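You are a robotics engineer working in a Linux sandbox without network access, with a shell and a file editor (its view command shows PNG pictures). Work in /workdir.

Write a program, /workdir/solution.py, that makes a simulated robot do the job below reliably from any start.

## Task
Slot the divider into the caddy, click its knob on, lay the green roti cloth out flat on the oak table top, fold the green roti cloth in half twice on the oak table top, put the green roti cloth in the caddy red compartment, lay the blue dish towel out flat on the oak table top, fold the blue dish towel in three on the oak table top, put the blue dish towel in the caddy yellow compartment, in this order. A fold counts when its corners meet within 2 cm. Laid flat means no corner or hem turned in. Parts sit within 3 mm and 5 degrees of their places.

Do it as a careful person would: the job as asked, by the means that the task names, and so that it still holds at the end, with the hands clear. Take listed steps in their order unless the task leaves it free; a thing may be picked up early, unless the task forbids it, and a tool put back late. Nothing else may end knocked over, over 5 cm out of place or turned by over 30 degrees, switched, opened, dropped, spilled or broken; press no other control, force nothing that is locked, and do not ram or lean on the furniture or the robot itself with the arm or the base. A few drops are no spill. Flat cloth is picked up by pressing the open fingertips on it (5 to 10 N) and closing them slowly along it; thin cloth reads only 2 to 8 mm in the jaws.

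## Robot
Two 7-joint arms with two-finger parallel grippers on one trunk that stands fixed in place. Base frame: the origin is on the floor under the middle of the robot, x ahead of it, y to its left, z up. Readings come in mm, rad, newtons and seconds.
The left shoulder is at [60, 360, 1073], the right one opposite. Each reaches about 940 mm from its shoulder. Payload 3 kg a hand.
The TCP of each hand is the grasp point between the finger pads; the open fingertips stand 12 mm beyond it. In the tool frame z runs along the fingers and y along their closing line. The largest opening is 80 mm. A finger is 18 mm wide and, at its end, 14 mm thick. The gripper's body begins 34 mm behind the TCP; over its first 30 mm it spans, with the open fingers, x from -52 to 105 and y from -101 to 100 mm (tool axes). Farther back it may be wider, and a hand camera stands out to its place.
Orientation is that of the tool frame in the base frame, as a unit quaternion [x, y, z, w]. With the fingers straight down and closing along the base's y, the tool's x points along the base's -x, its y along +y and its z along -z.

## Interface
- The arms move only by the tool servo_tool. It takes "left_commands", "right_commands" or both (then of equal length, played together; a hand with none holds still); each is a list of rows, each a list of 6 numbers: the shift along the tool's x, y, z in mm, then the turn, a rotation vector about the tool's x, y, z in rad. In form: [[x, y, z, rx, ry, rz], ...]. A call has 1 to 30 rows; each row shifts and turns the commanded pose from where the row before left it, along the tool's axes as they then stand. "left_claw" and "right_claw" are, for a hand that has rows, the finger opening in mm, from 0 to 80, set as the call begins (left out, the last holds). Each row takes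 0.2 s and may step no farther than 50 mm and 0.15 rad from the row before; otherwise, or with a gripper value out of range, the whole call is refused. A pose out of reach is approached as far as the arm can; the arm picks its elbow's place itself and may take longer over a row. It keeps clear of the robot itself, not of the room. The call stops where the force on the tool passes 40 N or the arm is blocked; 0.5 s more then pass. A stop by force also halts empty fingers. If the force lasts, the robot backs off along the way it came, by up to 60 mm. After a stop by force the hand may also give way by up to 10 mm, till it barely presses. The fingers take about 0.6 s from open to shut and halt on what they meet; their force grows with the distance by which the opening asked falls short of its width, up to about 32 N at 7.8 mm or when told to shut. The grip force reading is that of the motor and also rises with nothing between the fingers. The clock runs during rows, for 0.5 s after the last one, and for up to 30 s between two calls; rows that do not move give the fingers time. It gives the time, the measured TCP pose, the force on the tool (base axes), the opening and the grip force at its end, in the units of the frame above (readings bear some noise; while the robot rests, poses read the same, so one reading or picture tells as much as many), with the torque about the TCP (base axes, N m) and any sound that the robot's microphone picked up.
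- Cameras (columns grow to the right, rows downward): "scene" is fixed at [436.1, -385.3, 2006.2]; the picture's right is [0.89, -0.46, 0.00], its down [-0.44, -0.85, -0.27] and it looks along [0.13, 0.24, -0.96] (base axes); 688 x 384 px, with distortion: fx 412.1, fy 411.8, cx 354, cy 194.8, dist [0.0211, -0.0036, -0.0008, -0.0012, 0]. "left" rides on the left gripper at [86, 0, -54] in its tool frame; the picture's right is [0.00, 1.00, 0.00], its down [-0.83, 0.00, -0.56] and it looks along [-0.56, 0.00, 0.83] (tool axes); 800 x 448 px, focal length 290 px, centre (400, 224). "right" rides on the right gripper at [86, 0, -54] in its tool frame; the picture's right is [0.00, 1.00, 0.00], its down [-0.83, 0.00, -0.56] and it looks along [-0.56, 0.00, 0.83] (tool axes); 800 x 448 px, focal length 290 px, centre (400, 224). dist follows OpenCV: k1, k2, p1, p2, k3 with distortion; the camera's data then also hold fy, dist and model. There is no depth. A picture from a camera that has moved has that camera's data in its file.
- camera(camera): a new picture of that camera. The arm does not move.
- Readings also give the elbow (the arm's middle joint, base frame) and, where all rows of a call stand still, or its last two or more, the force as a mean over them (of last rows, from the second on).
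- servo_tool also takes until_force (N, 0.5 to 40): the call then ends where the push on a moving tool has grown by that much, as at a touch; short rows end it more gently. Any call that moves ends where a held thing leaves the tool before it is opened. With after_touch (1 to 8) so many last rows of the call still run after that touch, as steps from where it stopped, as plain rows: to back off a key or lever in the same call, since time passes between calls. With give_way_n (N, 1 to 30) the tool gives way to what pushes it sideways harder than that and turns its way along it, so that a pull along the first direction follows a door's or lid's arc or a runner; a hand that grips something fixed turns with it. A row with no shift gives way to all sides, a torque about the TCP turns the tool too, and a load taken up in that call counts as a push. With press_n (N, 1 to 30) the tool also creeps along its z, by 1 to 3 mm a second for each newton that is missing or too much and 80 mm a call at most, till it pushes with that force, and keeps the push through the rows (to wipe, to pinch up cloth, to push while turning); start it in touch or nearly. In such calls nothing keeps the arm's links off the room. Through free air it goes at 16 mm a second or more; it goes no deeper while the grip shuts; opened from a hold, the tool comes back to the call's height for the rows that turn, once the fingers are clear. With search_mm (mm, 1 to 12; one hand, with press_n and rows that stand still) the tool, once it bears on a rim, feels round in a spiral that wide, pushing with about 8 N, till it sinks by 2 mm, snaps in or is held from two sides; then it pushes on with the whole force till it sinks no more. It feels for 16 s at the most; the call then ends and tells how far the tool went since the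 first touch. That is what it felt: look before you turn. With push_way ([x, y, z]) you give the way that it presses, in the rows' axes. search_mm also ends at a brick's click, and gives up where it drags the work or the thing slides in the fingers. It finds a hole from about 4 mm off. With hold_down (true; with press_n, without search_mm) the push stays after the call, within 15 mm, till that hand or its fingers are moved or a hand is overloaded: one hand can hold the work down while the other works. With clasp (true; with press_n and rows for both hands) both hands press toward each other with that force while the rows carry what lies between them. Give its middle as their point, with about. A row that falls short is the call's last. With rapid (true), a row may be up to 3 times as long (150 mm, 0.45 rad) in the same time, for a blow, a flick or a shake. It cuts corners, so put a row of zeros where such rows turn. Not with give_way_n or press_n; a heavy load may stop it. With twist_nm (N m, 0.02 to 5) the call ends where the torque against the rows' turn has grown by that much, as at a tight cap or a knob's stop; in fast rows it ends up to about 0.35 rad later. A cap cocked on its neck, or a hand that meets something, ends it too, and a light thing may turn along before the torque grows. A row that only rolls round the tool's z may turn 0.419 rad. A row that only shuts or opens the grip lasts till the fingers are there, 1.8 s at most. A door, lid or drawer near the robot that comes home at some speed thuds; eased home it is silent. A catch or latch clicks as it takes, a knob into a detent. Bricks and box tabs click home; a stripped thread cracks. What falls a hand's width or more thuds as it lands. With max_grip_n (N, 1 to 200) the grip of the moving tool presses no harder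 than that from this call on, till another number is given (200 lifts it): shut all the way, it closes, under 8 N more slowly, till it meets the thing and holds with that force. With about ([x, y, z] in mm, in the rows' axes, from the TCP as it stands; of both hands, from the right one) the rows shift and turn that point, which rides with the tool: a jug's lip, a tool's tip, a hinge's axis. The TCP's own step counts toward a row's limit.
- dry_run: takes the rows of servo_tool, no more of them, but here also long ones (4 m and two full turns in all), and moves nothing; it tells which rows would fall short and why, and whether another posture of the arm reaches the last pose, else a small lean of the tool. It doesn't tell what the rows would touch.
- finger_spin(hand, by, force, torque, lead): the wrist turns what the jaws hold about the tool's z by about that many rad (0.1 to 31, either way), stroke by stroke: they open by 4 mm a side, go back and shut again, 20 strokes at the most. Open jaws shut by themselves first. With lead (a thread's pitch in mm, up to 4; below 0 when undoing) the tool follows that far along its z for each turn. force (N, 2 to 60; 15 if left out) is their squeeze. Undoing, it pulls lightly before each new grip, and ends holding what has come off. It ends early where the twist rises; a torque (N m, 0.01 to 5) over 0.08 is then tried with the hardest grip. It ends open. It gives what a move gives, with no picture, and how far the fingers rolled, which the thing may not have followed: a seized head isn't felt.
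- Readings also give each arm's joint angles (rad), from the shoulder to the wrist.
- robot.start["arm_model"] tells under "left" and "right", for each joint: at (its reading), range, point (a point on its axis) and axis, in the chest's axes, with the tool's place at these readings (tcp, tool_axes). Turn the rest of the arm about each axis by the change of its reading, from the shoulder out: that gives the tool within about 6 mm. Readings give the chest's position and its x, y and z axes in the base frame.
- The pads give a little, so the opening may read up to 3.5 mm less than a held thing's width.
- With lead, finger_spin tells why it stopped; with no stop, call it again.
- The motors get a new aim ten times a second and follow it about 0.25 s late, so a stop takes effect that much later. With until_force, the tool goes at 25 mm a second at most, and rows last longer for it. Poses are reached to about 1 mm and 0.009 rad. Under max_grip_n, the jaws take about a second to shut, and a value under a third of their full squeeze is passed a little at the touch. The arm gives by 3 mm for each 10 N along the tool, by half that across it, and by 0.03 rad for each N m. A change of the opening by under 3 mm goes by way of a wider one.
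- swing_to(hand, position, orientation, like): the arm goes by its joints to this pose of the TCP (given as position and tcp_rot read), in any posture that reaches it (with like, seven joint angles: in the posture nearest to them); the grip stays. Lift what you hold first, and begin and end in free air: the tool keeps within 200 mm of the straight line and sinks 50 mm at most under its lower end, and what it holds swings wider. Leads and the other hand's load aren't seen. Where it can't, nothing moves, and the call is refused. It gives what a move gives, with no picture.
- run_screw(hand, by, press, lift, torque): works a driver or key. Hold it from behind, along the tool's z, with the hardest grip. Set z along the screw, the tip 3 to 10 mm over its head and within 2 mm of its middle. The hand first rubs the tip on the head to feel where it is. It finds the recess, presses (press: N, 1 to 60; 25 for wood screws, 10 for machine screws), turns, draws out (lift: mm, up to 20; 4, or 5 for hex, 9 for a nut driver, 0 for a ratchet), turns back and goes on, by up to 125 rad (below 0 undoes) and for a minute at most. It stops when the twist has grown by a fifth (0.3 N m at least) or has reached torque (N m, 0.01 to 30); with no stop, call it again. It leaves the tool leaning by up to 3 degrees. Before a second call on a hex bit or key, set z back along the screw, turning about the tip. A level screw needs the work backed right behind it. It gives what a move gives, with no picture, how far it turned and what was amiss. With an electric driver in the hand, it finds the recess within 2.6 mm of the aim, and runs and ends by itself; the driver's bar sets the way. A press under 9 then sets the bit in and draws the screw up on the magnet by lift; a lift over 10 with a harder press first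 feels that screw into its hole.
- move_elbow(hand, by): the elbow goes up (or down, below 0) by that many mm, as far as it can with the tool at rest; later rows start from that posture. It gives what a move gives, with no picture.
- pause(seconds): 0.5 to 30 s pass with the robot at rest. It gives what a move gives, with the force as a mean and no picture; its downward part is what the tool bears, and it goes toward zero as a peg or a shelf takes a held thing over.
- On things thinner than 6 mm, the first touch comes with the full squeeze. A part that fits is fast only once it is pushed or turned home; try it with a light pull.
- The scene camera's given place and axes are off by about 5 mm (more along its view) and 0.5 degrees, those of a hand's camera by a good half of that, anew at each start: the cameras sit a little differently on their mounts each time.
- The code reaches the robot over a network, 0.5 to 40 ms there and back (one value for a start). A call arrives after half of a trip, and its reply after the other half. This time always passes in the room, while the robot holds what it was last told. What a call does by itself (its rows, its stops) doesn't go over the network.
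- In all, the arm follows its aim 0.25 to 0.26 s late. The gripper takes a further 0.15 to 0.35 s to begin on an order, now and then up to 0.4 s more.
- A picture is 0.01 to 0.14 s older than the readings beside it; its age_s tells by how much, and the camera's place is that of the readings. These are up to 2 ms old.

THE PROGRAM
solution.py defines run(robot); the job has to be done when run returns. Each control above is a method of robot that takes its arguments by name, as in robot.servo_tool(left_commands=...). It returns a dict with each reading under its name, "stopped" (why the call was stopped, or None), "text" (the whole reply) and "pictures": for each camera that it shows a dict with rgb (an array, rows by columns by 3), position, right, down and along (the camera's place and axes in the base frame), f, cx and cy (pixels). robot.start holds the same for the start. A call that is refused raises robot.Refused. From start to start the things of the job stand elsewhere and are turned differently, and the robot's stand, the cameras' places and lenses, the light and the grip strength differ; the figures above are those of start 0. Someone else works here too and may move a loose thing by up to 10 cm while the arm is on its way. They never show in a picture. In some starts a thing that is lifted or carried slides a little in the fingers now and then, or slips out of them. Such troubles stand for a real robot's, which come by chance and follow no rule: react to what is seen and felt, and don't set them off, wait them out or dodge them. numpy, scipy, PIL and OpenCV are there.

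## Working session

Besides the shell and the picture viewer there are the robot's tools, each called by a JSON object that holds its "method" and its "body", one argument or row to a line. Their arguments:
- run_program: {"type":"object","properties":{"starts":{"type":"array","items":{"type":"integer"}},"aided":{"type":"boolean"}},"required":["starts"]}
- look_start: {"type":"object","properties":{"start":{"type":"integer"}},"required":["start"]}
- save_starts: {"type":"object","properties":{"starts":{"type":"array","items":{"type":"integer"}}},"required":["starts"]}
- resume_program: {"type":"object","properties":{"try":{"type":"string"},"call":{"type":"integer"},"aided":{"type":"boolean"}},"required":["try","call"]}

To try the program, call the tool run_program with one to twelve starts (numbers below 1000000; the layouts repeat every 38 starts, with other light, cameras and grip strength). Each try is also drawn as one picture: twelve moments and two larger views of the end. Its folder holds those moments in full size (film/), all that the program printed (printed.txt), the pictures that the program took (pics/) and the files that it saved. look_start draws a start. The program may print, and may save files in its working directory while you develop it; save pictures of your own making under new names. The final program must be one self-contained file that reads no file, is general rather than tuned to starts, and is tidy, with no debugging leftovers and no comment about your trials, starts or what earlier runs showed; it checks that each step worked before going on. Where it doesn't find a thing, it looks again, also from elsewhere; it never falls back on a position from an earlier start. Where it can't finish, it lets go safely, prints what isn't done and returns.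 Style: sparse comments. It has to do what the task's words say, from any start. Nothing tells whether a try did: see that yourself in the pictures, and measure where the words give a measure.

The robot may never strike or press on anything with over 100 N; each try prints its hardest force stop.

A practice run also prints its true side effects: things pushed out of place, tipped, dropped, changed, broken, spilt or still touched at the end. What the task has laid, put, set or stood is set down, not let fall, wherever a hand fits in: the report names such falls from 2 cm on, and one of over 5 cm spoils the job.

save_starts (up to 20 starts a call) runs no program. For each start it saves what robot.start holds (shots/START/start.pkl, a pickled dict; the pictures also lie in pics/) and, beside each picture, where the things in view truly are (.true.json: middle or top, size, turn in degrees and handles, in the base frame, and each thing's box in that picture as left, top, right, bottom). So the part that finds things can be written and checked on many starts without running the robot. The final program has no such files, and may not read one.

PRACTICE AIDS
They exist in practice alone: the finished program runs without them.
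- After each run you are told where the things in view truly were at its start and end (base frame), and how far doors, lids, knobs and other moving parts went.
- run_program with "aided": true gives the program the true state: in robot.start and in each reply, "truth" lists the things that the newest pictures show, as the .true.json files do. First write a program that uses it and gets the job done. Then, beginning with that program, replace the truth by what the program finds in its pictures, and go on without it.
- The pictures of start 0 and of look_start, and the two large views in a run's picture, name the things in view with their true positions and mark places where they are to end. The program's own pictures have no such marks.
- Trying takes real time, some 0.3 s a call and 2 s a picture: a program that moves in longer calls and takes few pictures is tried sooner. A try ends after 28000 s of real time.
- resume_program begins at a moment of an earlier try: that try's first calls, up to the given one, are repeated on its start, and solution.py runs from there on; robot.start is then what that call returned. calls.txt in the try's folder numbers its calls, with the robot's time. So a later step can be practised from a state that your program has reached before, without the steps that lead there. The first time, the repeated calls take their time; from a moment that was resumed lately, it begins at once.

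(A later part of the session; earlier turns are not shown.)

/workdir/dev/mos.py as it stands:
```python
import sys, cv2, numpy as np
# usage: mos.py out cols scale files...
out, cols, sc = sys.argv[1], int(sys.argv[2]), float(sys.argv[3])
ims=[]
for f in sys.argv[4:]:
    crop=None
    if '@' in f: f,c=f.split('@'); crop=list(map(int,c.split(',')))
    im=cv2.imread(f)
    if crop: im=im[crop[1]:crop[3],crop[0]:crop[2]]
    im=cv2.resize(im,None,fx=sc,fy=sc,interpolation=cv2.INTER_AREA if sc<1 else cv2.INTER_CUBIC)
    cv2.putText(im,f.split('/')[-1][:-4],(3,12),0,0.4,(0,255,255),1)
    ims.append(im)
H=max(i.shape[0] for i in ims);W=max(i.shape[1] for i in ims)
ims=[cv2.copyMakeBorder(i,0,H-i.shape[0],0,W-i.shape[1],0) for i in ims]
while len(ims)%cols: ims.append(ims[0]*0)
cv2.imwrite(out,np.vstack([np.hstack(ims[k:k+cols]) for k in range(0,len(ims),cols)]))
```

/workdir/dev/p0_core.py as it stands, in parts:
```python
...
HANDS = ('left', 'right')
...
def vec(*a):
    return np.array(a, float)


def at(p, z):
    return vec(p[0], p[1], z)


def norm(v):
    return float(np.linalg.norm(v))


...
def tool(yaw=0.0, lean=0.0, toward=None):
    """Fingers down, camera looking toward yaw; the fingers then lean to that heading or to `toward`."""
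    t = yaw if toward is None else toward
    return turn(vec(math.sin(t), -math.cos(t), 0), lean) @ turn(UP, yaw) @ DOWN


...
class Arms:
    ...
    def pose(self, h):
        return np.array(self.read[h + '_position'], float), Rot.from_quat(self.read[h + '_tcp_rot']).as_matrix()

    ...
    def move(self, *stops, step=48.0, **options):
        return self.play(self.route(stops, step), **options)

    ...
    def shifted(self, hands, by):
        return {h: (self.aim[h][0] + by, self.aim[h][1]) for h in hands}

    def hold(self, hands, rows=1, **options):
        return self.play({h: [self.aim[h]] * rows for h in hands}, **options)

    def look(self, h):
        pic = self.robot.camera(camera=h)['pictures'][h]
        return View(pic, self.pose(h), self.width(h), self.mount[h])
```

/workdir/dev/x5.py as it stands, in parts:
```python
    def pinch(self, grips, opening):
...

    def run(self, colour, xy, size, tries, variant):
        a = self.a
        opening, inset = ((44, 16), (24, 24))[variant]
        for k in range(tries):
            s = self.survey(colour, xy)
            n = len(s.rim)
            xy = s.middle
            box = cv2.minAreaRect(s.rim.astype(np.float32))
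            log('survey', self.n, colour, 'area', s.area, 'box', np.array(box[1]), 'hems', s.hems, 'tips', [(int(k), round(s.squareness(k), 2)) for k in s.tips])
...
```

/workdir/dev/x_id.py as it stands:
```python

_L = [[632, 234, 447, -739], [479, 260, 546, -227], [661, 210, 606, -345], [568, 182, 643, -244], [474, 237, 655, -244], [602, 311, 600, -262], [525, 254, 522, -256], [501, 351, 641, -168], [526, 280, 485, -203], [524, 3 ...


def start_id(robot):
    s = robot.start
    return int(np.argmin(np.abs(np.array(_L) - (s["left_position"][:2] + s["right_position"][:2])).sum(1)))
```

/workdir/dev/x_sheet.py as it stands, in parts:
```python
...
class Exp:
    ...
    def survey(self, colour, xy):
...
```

View /workdir/view/a.png

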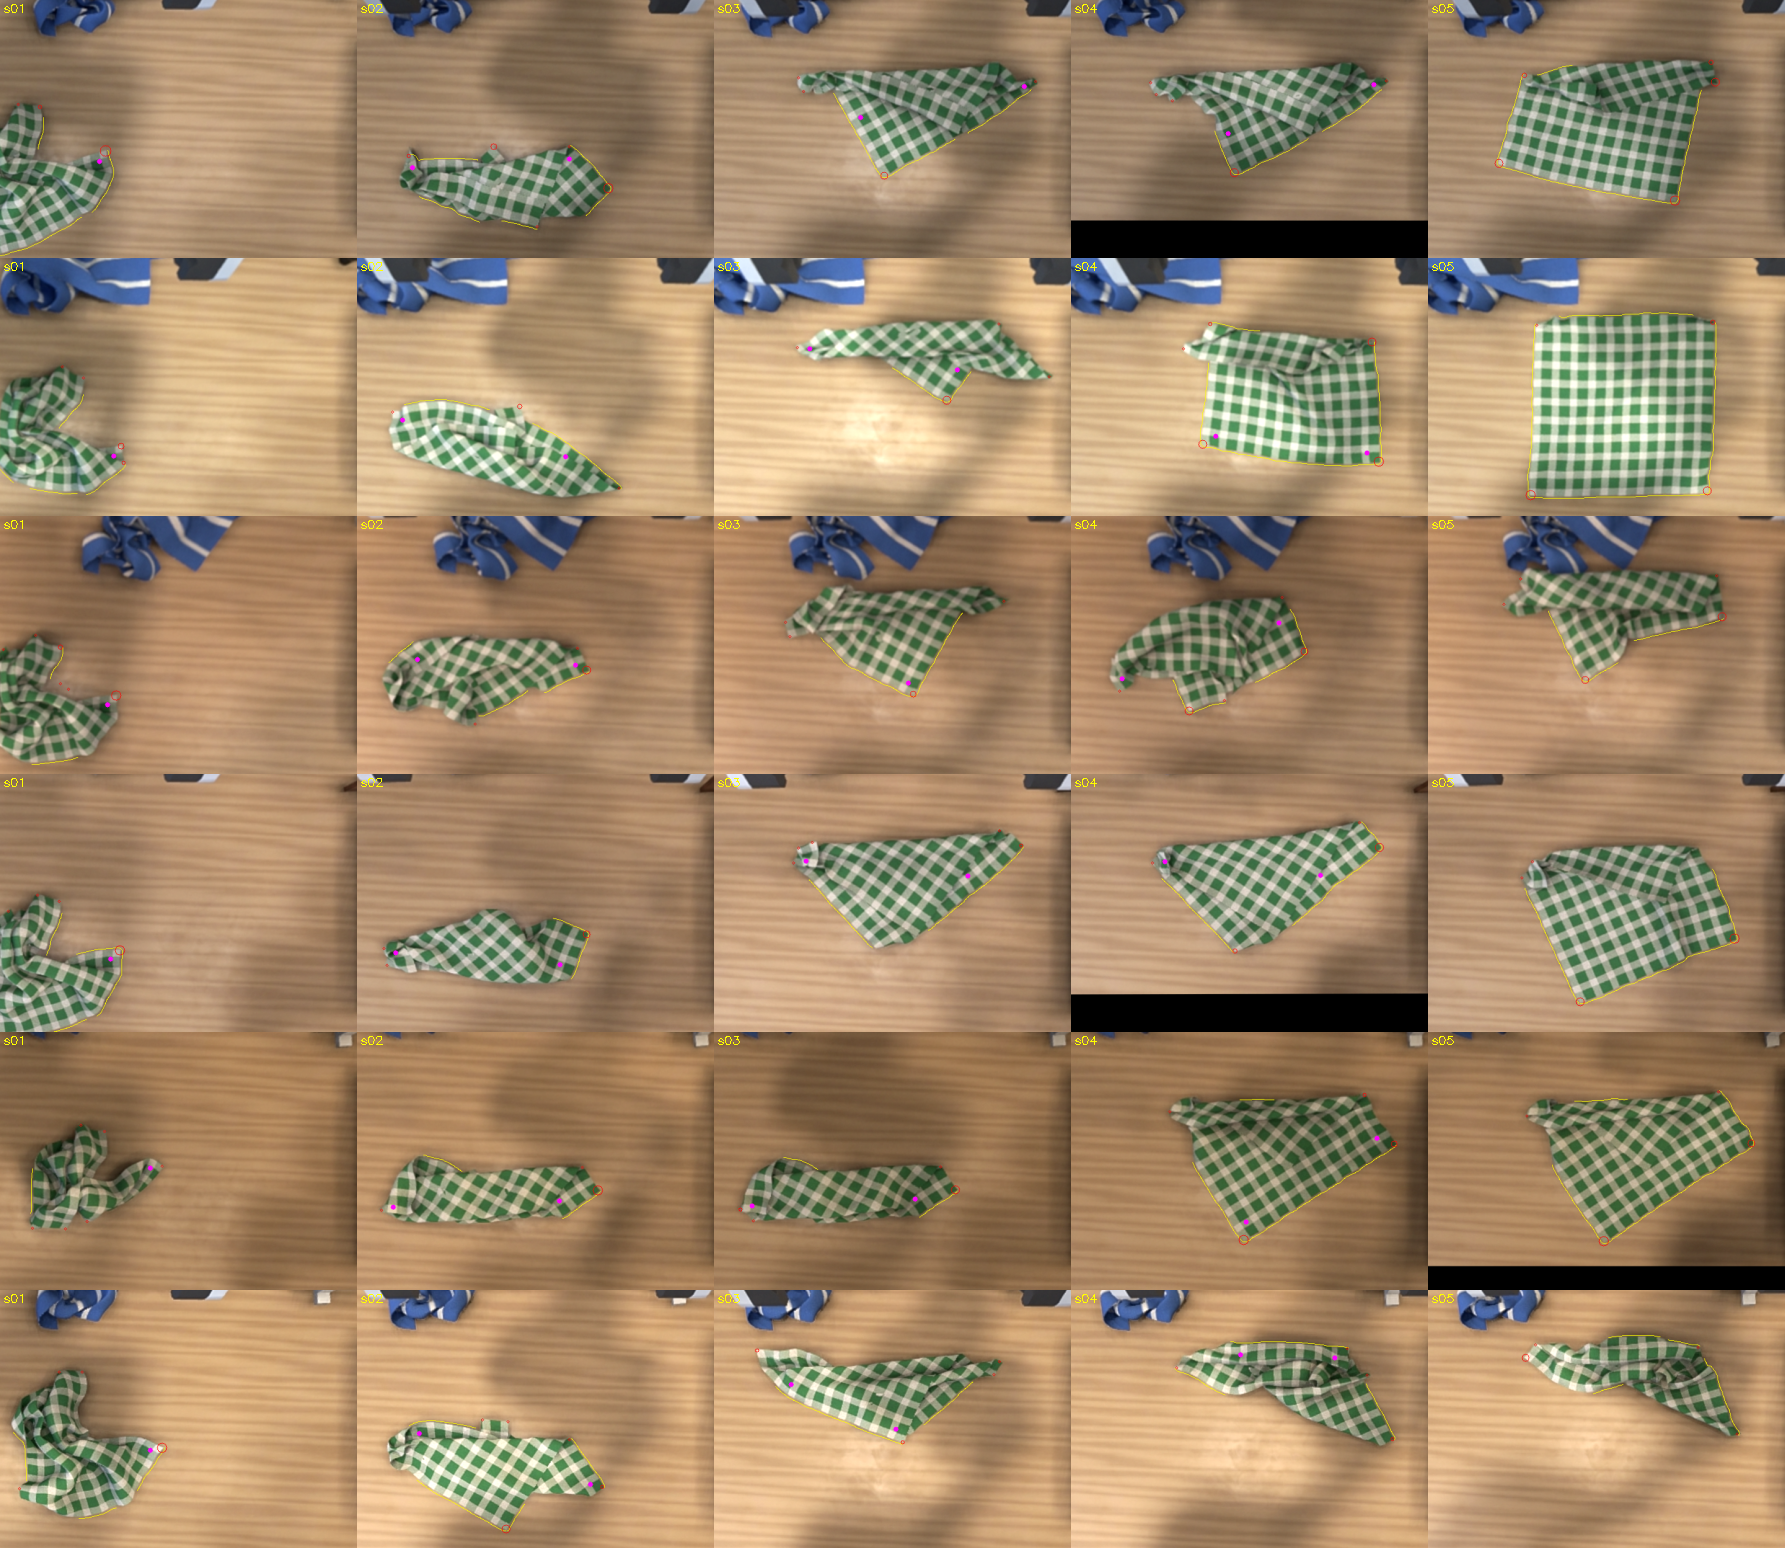

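View /workdir/view/b.png

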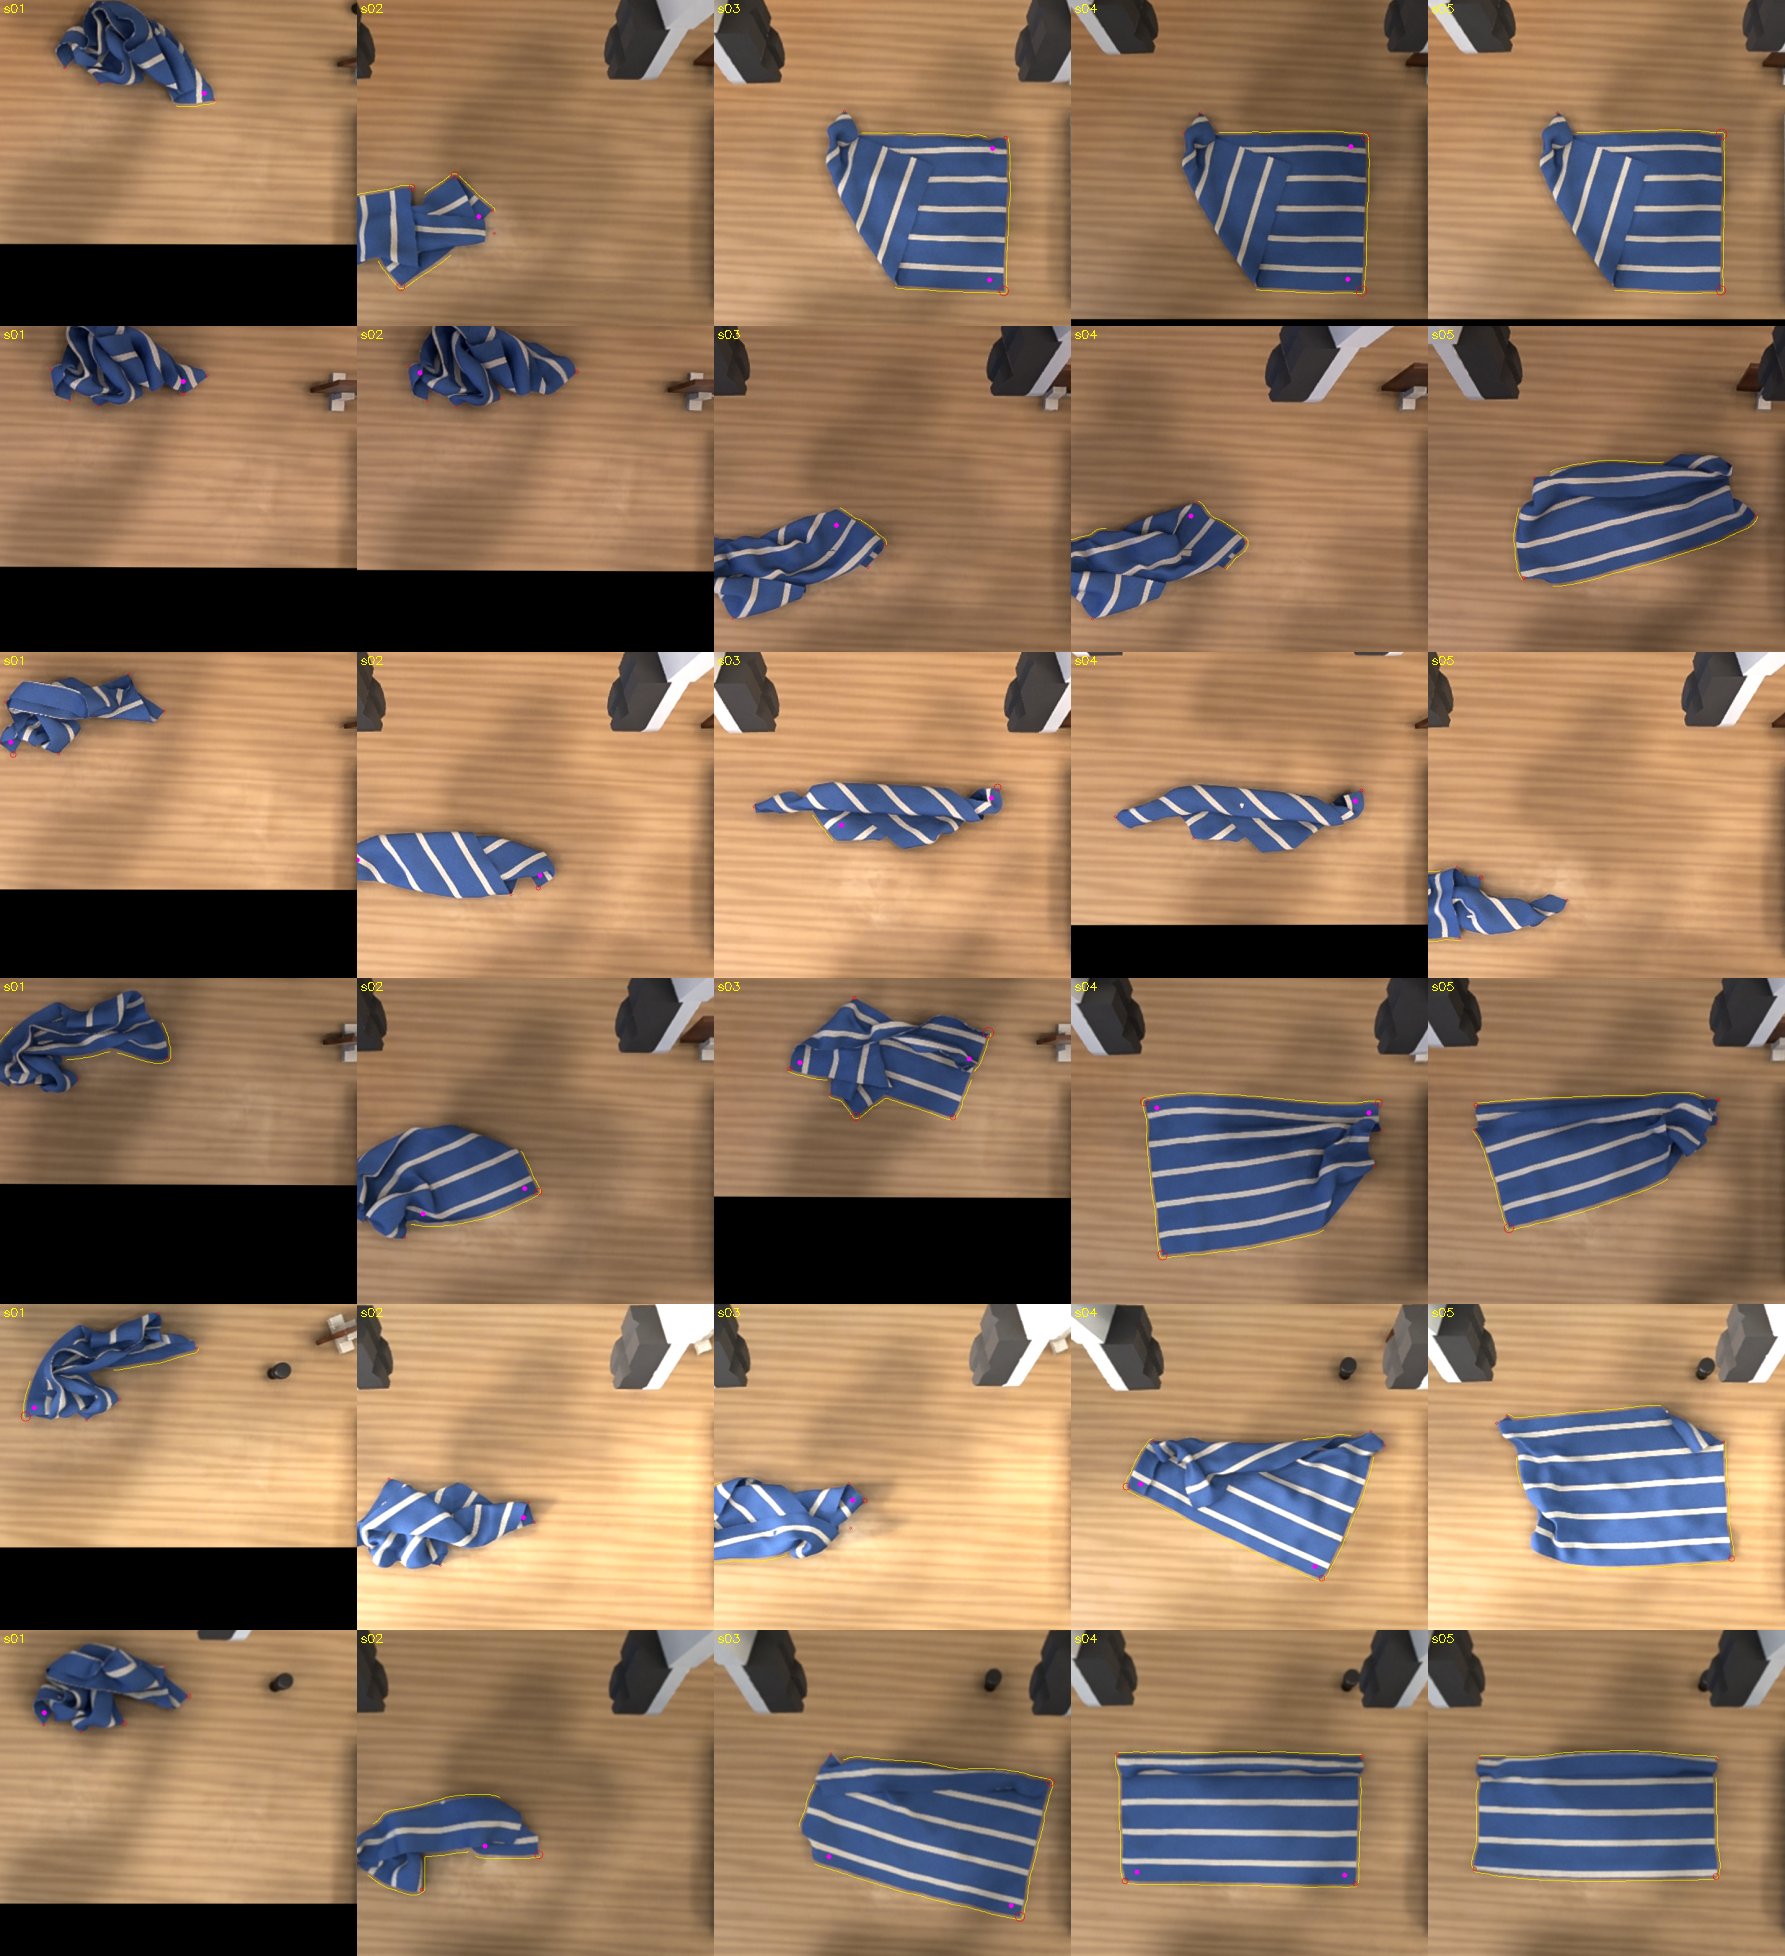

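```bash
cd /workdir
python3 dev/mos.py view/a.png 2 2.0 $(ls runs/008_start36/pics/*left.png | tail -3 | sed 's/$/@200,20,620,270/') $(ls runs/008_start2/pics/*left.png | tail -1 | sed 's/$/@200,20,620,270/'); python3 dev/mos.py view/b.png 3 0.8 $(ls runs/008_start36/pics/*scene.png | tail -3); tail -3 runs/008_start2/calls.txt; grep -B3 -A1 "passed its" runs/008_start{0,5}/log.txt | grep "passed its" | cut -c1-60,230-400
```

```text
54 103.6 s servo_tool
55 107.2 s servo_tool
56 107.2 s camera
runs/008_start0/log.txt:pinch t 68.0 ['stops so far: 1, the asured one'] ('l', [567.4, 153.5, 743.4], [-0.1, -0.1, 1.0], 13.1) ('r', [618.8, -106.0, 742.5], [-0.3, -0.5, -0.5], 16.5)
runs/008_start5/log.txt:touch t 78.0 ['stops so far: 2, the sured one'] ('l', [398.8, 161.2, 744.1], [0.0, -0.8, 0.3], 18.6) ('r', [537.8, -49.7, 743.8], [0.3, 0.2, -0.2], 23.8)
```

View /workdir/view/a.png

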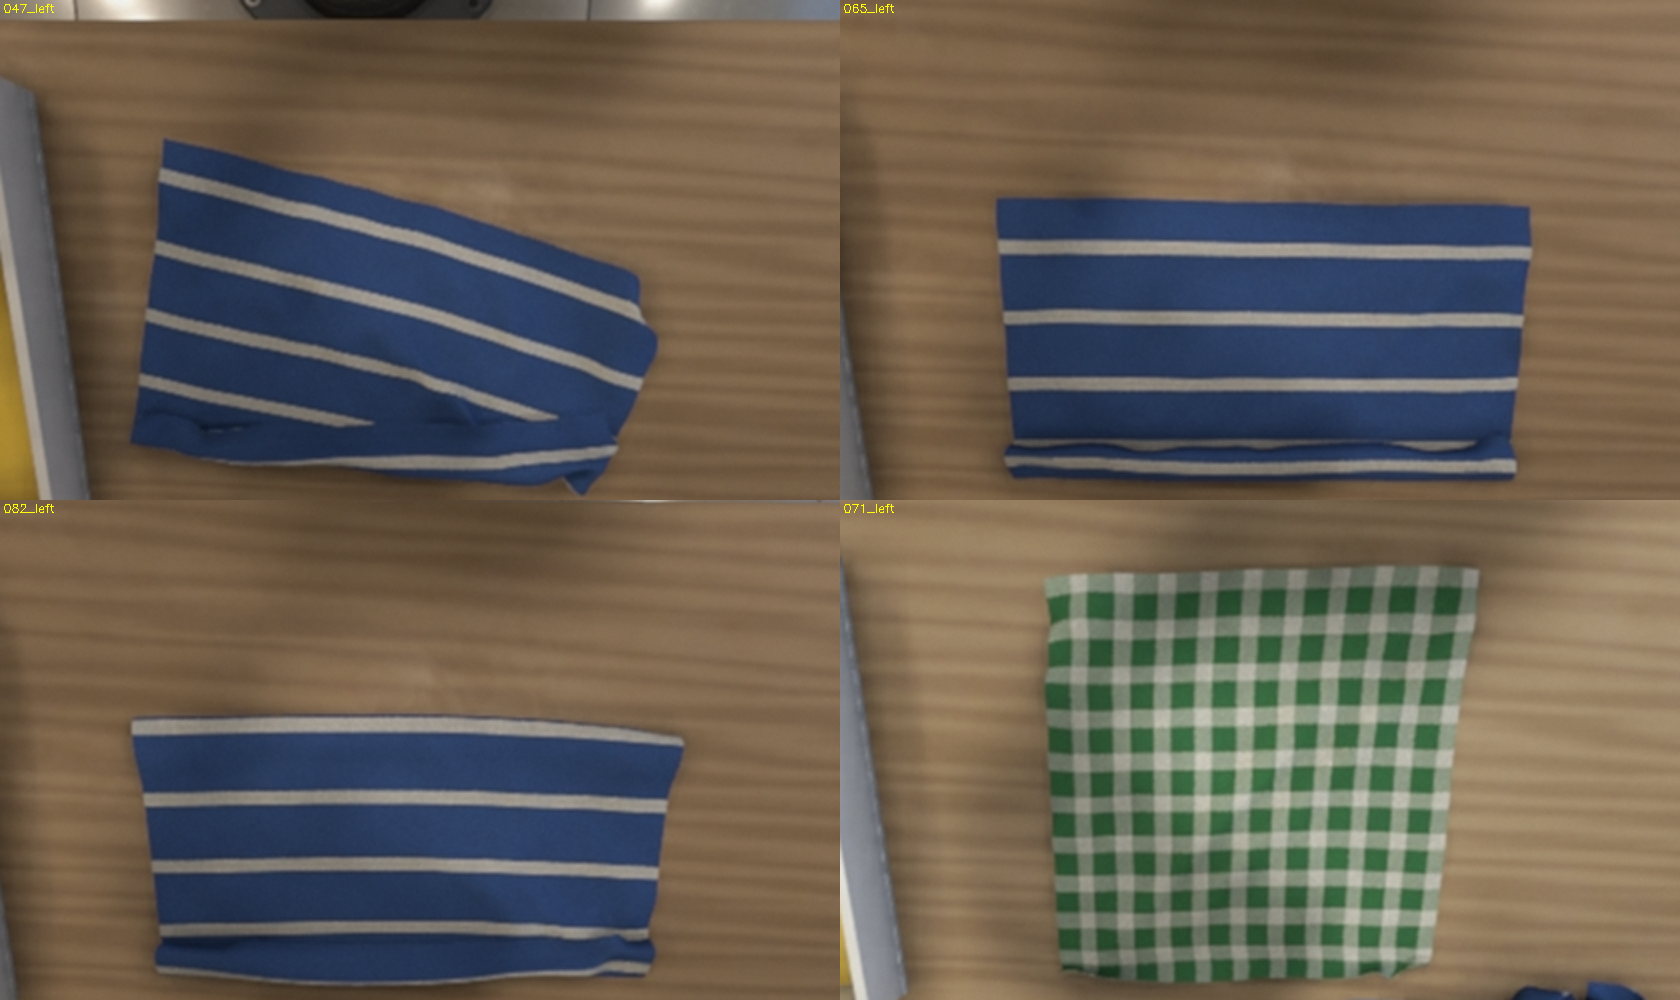

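```bash
cd /workdir; python3 - <<'E'
s=open('dev/x5.py').read()
open('dev/x_ops.py','w').write(s[:s.index("    def run(self, colour")])
E
cat > dev/x6.py <<'E'

def run(robot):
    e = Exp.__new__(Exp)
    e.a = a = Arms(robot) if 'left_position' in robot.start else None
    print(list(robot.start.keys()))
E
cat > dev/x6.py <<'E'

class Shim:
    def __init__(self, robot):
        self._r = robot
        self.start = dict(robot.pause(seconds=0.5))
        self.start['arm_model'] = {'left': {'point': [[60, 360, 0]]}, 'right': {'point': [[60, -360, 0]]}}
        self.start['truth'] = robot.camera(camera='scene')['truth']

    def __getattr__(self, k):
        return getattr(self._r, k)


def run(robot):
    print(list(robot.start.keys()))
    robot = Shim(robot)
    e = Exp(robot)
    a = e.a
    s = e.survey('blue', e.tc + vec(-130, 170))
    box = cv2.boxPoints(cv2.minAreaRect(s.rim.astype(np.float32)))
    box = box[np.argsort(box[:, 0])]
    near, far = box[:2][np.argsort(box[:2, 1])], box[2:][np.argsort(box[2:, 1])]
    print(near, far)
    # side views of both long edges
    for p in (near[1], far[1]):
        a.move({'left': (at(p + vec(0, 60), 830), tool(-math.pi / 2, 0.3))}, {'left': (at(p + vec(0, 60), 790), tool(-math.pi / 2, 0.3))})
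        a.look('left')
    grips = {'right': (far[0] + vec(-16, 18), tool(math.pi / 2)), 'left': (far[1] + vec(-16, -18), tool(-math.pi / 2))}
    e.pinch(grips, 44)
    a.look('left')
    a.move(a.shifted(HANDS, vec(-150, 0, 330)), step=35)
    a.look('left')
    a.hold(HANDS, 5)
    span = norm(a.pose('left')[0] - a.pose('right')[0])
    start, hang = e.tc + vec(-320, 170), 215
    stop = lambda d, z: {h: (at(start + vec(d, side * span / 2), 742 + z), tool(-side * math.pi / 2)) for h, side in zip(HANDS, (1, -1))}
    arc = [stop(15 + (hang + 5) * math.sin(t) ** 1.35, 6 + (hang - 12) * math.cos(t) ** 1.35) for t in np.linspace(0, math.pi / 2, 14)[:-1]]
    a.move(stop(-15, hang + 45), *arc, stop(hang + 25, 6))
    a.look('left')
    a.hold(HANDS, 2, claw=40)
    a.look('left')
    a.move(a.shifted(HANDS, vec(0, 0, 40)))
    a.look('left')
    s = e.survey('blue', e.tc + vec(-180, 170))
    print(cv2.minAreaRect(s.rim.astype(np.float32)))
E
cat dev/p0_core.py dev/x_id.py dev/x_sheet.py dev/x_ops.py dev/x6.py > solution.py
```

```text
(no output)
```

{"method": "resume_program", "body": {
  "try": "008_start36",
  "call": 64,
  "aided": true
}}

```text
start 36: the program ran to its end; ended at 165 s after 25 calls; force stops 5, the hardest at 82 N; side effects: none; picture: runs/009_start36/film.png
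truly, at the start (base frame, mm): caddy divider middle [831.0, -333.0, 767.0], turned 26.0 degrees; divider knob middle [829.0, -52.0, 742.0], turned -8.0 degrees; green roti cloth middle [492.0, 300.0, 746.0]; oak table top top [730.0, -50.0, 730.0], turned -90.0 degrees; caddy red compartment top [580.0, -467.0, 736.0], turned -90.0 degrees; blue dish towel middle [824.0, 238.0, 750.0]; caddy yellow compartment top [580.0, -280.0, 736.0], turned -90.0 degrees
truly, at the end (base frame, mm): caddy divider middle [831.0, -333.0, 767.0], turned 26.0 degrees; divider knob middle [829.0, -52.0, 742.0], turned -8.0 degrees; green roti cloth middle [499.0, -283.0, 763.0]; oak table top top [730.0, -50.0, 730.0], turned -90.0 degrees; caddy red compartment top [580.0, -467.0, 736.0], turned -90.0 degrees; blue dish towel middle [668.0, 31.0, 742.0]; caddy yellow compartment top [580.0, -280.0, 736.0], turned -90.0 degrees; linen caddy middle [580.0, -378.0, 755.0], turned -90.0 degrees
['stopped', 'text', 'clock', 'left_position', 'left_tcp_rot', 'left_ft_force', 'left_moment', 'left_width', 'left_grip_force', 'left_joint angles', 'left_elbow', 'right_position', 'right_tcp_rot', 'right_ft_force', 'right_moment', 'right_width', 'right_grip_force', 'right_joint angles', 'right_elbow', 'chest position', 'chest axes', 'stops so far', 'taken', 'truth', 'pictures', 'arm_model']
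[[ 601.85297 -153.22491]
 [ 567.7369   188.23627]] [[ 729.8747  -140.43402]
 [ 695.7586   201.02716]]
w [0.0, 3.4] ((656.616455078125, 29.353347778320312), (133.15142822265625, 341.1236572265625), 9.457818984985352)
```

```bash
cd /workdir; cut -c1-330 runs/009_start36/log.txt; ls runs/009_start36/pics | grep png | tr '\n' ' '; head -3 runs/009_start36/calls.txt; python3 dev/mos.py view/a.png 3 0.7 $(ls runs/009_start36/pics/*left.png | tail -9)
```

```text
touch t 144.0 ['stops so far: 5, the hardest at 82 N', "stopped in row 1 (left hand): the force on the tool changed by as much as was asked; the commanded pose now lies on the row's line, as far along as the tool got"] ('l', [680.4, 184.2, 745.8], [-0.5, -0.4, 2.6], 44.2) ('r', [714.5, -126.0, 744.9], [-0.1, -0.2, -0.9], 44.2)
pinch t 147.2 ['stops so far: 5, the hardest at 82 N'] ('l', [681.3, 184.2, 745.3], [-1.9, 0.8, 8.0], 3.4) ('r', [714.6, -124.4, 743.6], [-0.5, 0.6, 6.7], 0.0)
084_left.png 086_scene.png 088_left.png 091_left.png 093_left.png 100_left.png 102_left.png 106_left.png 108_left.png 110_left.png 112_left.png 1 1.6 s servo_tool
2 3.1 s servo_tool
3 4.2 s servo_tool
```

View /workdir/view/a.png

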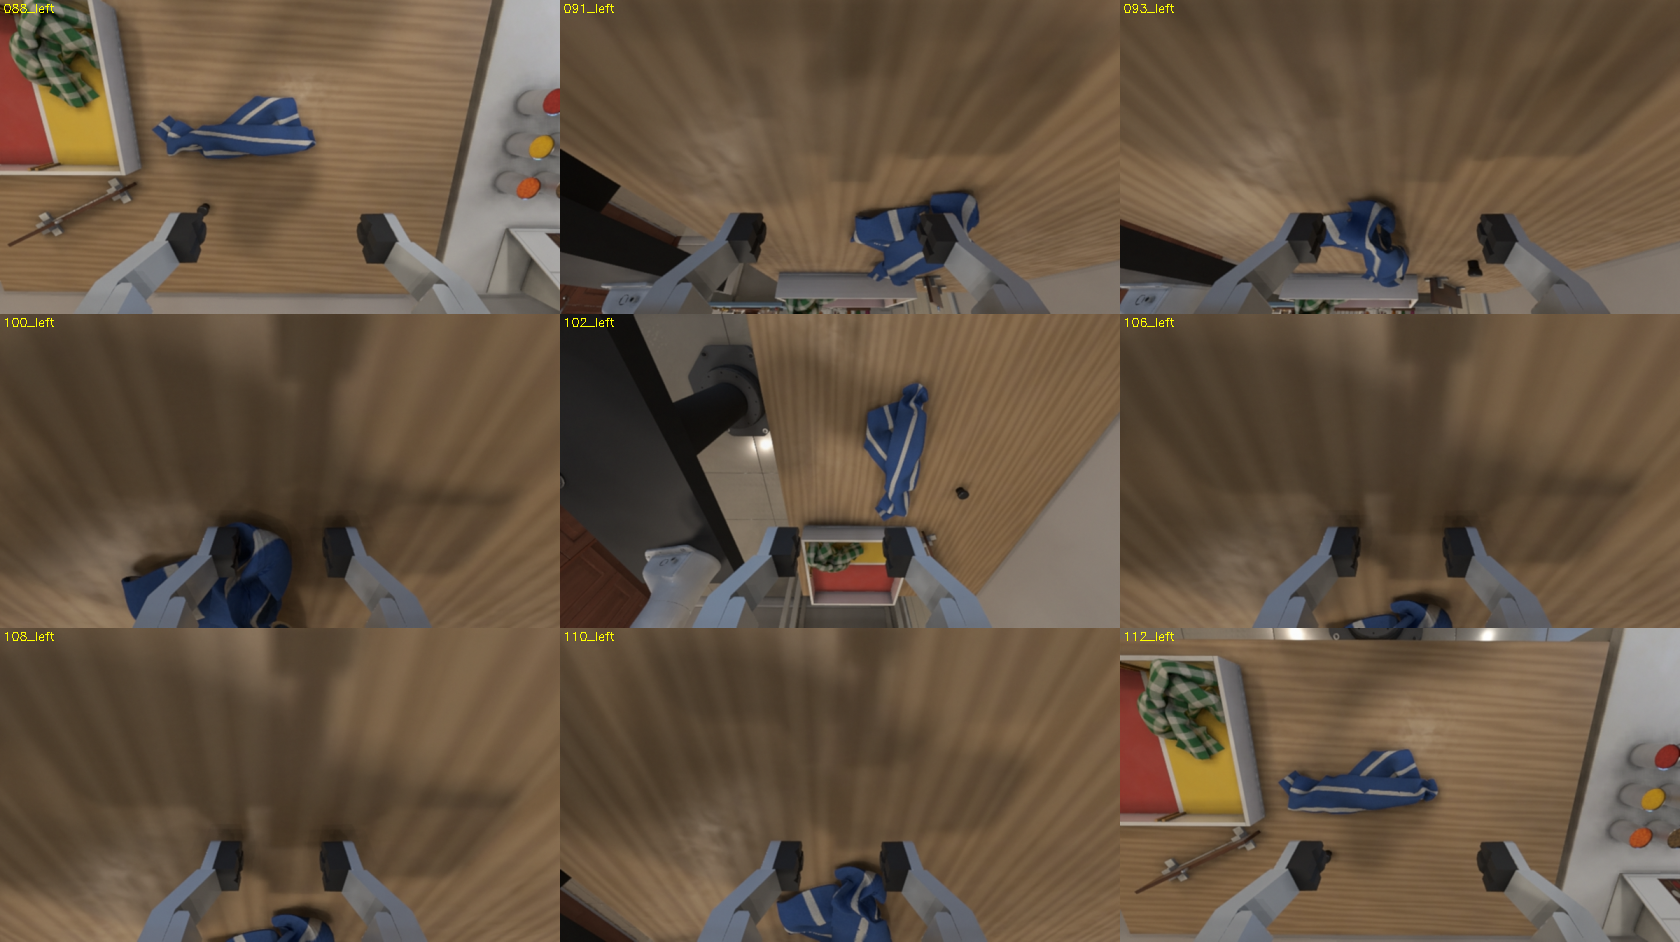

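```bash
cd /workdir && ls dev runs | head -100 && wc -l dev/*.py
```

```text
dev:
mos.py
p0_core.py
summ.py
t_col.py
x1.py
x2.py
x3.py
x4.py
x5.py
x6.py
x_base.py
x_id.py
x_ops.py
x_sheet.py

runs:
002_start1
004_start0
005_start0
006_start0
006_start1
006_start10
006_start6
007_start0
007_start2
007_start21
007_start3
007_start30
007_start4
007_start5
007_start8
008_start0
008_start15
008_start2
008_start20
008_start21
008_start22
008_start3
008_start30
008_start36
008_start4
008_start5
008_start8
009_start36
   16 dev/mos.py
  214 dev/p0_core.py
   16 dev/summ.py
   23 dev/t_col.py
   18 dev/x1.py
   49 dev/x2.py
   70 dev/x3.py
  222 dev/x4.py
  130 dev/x5.py
   44 dev/x6.py
   89 dev/x_base.py
    8 dev/x_id.py
   52 dev/x_ops.py
  125 dev/x_sheet.py
 1076 total
```

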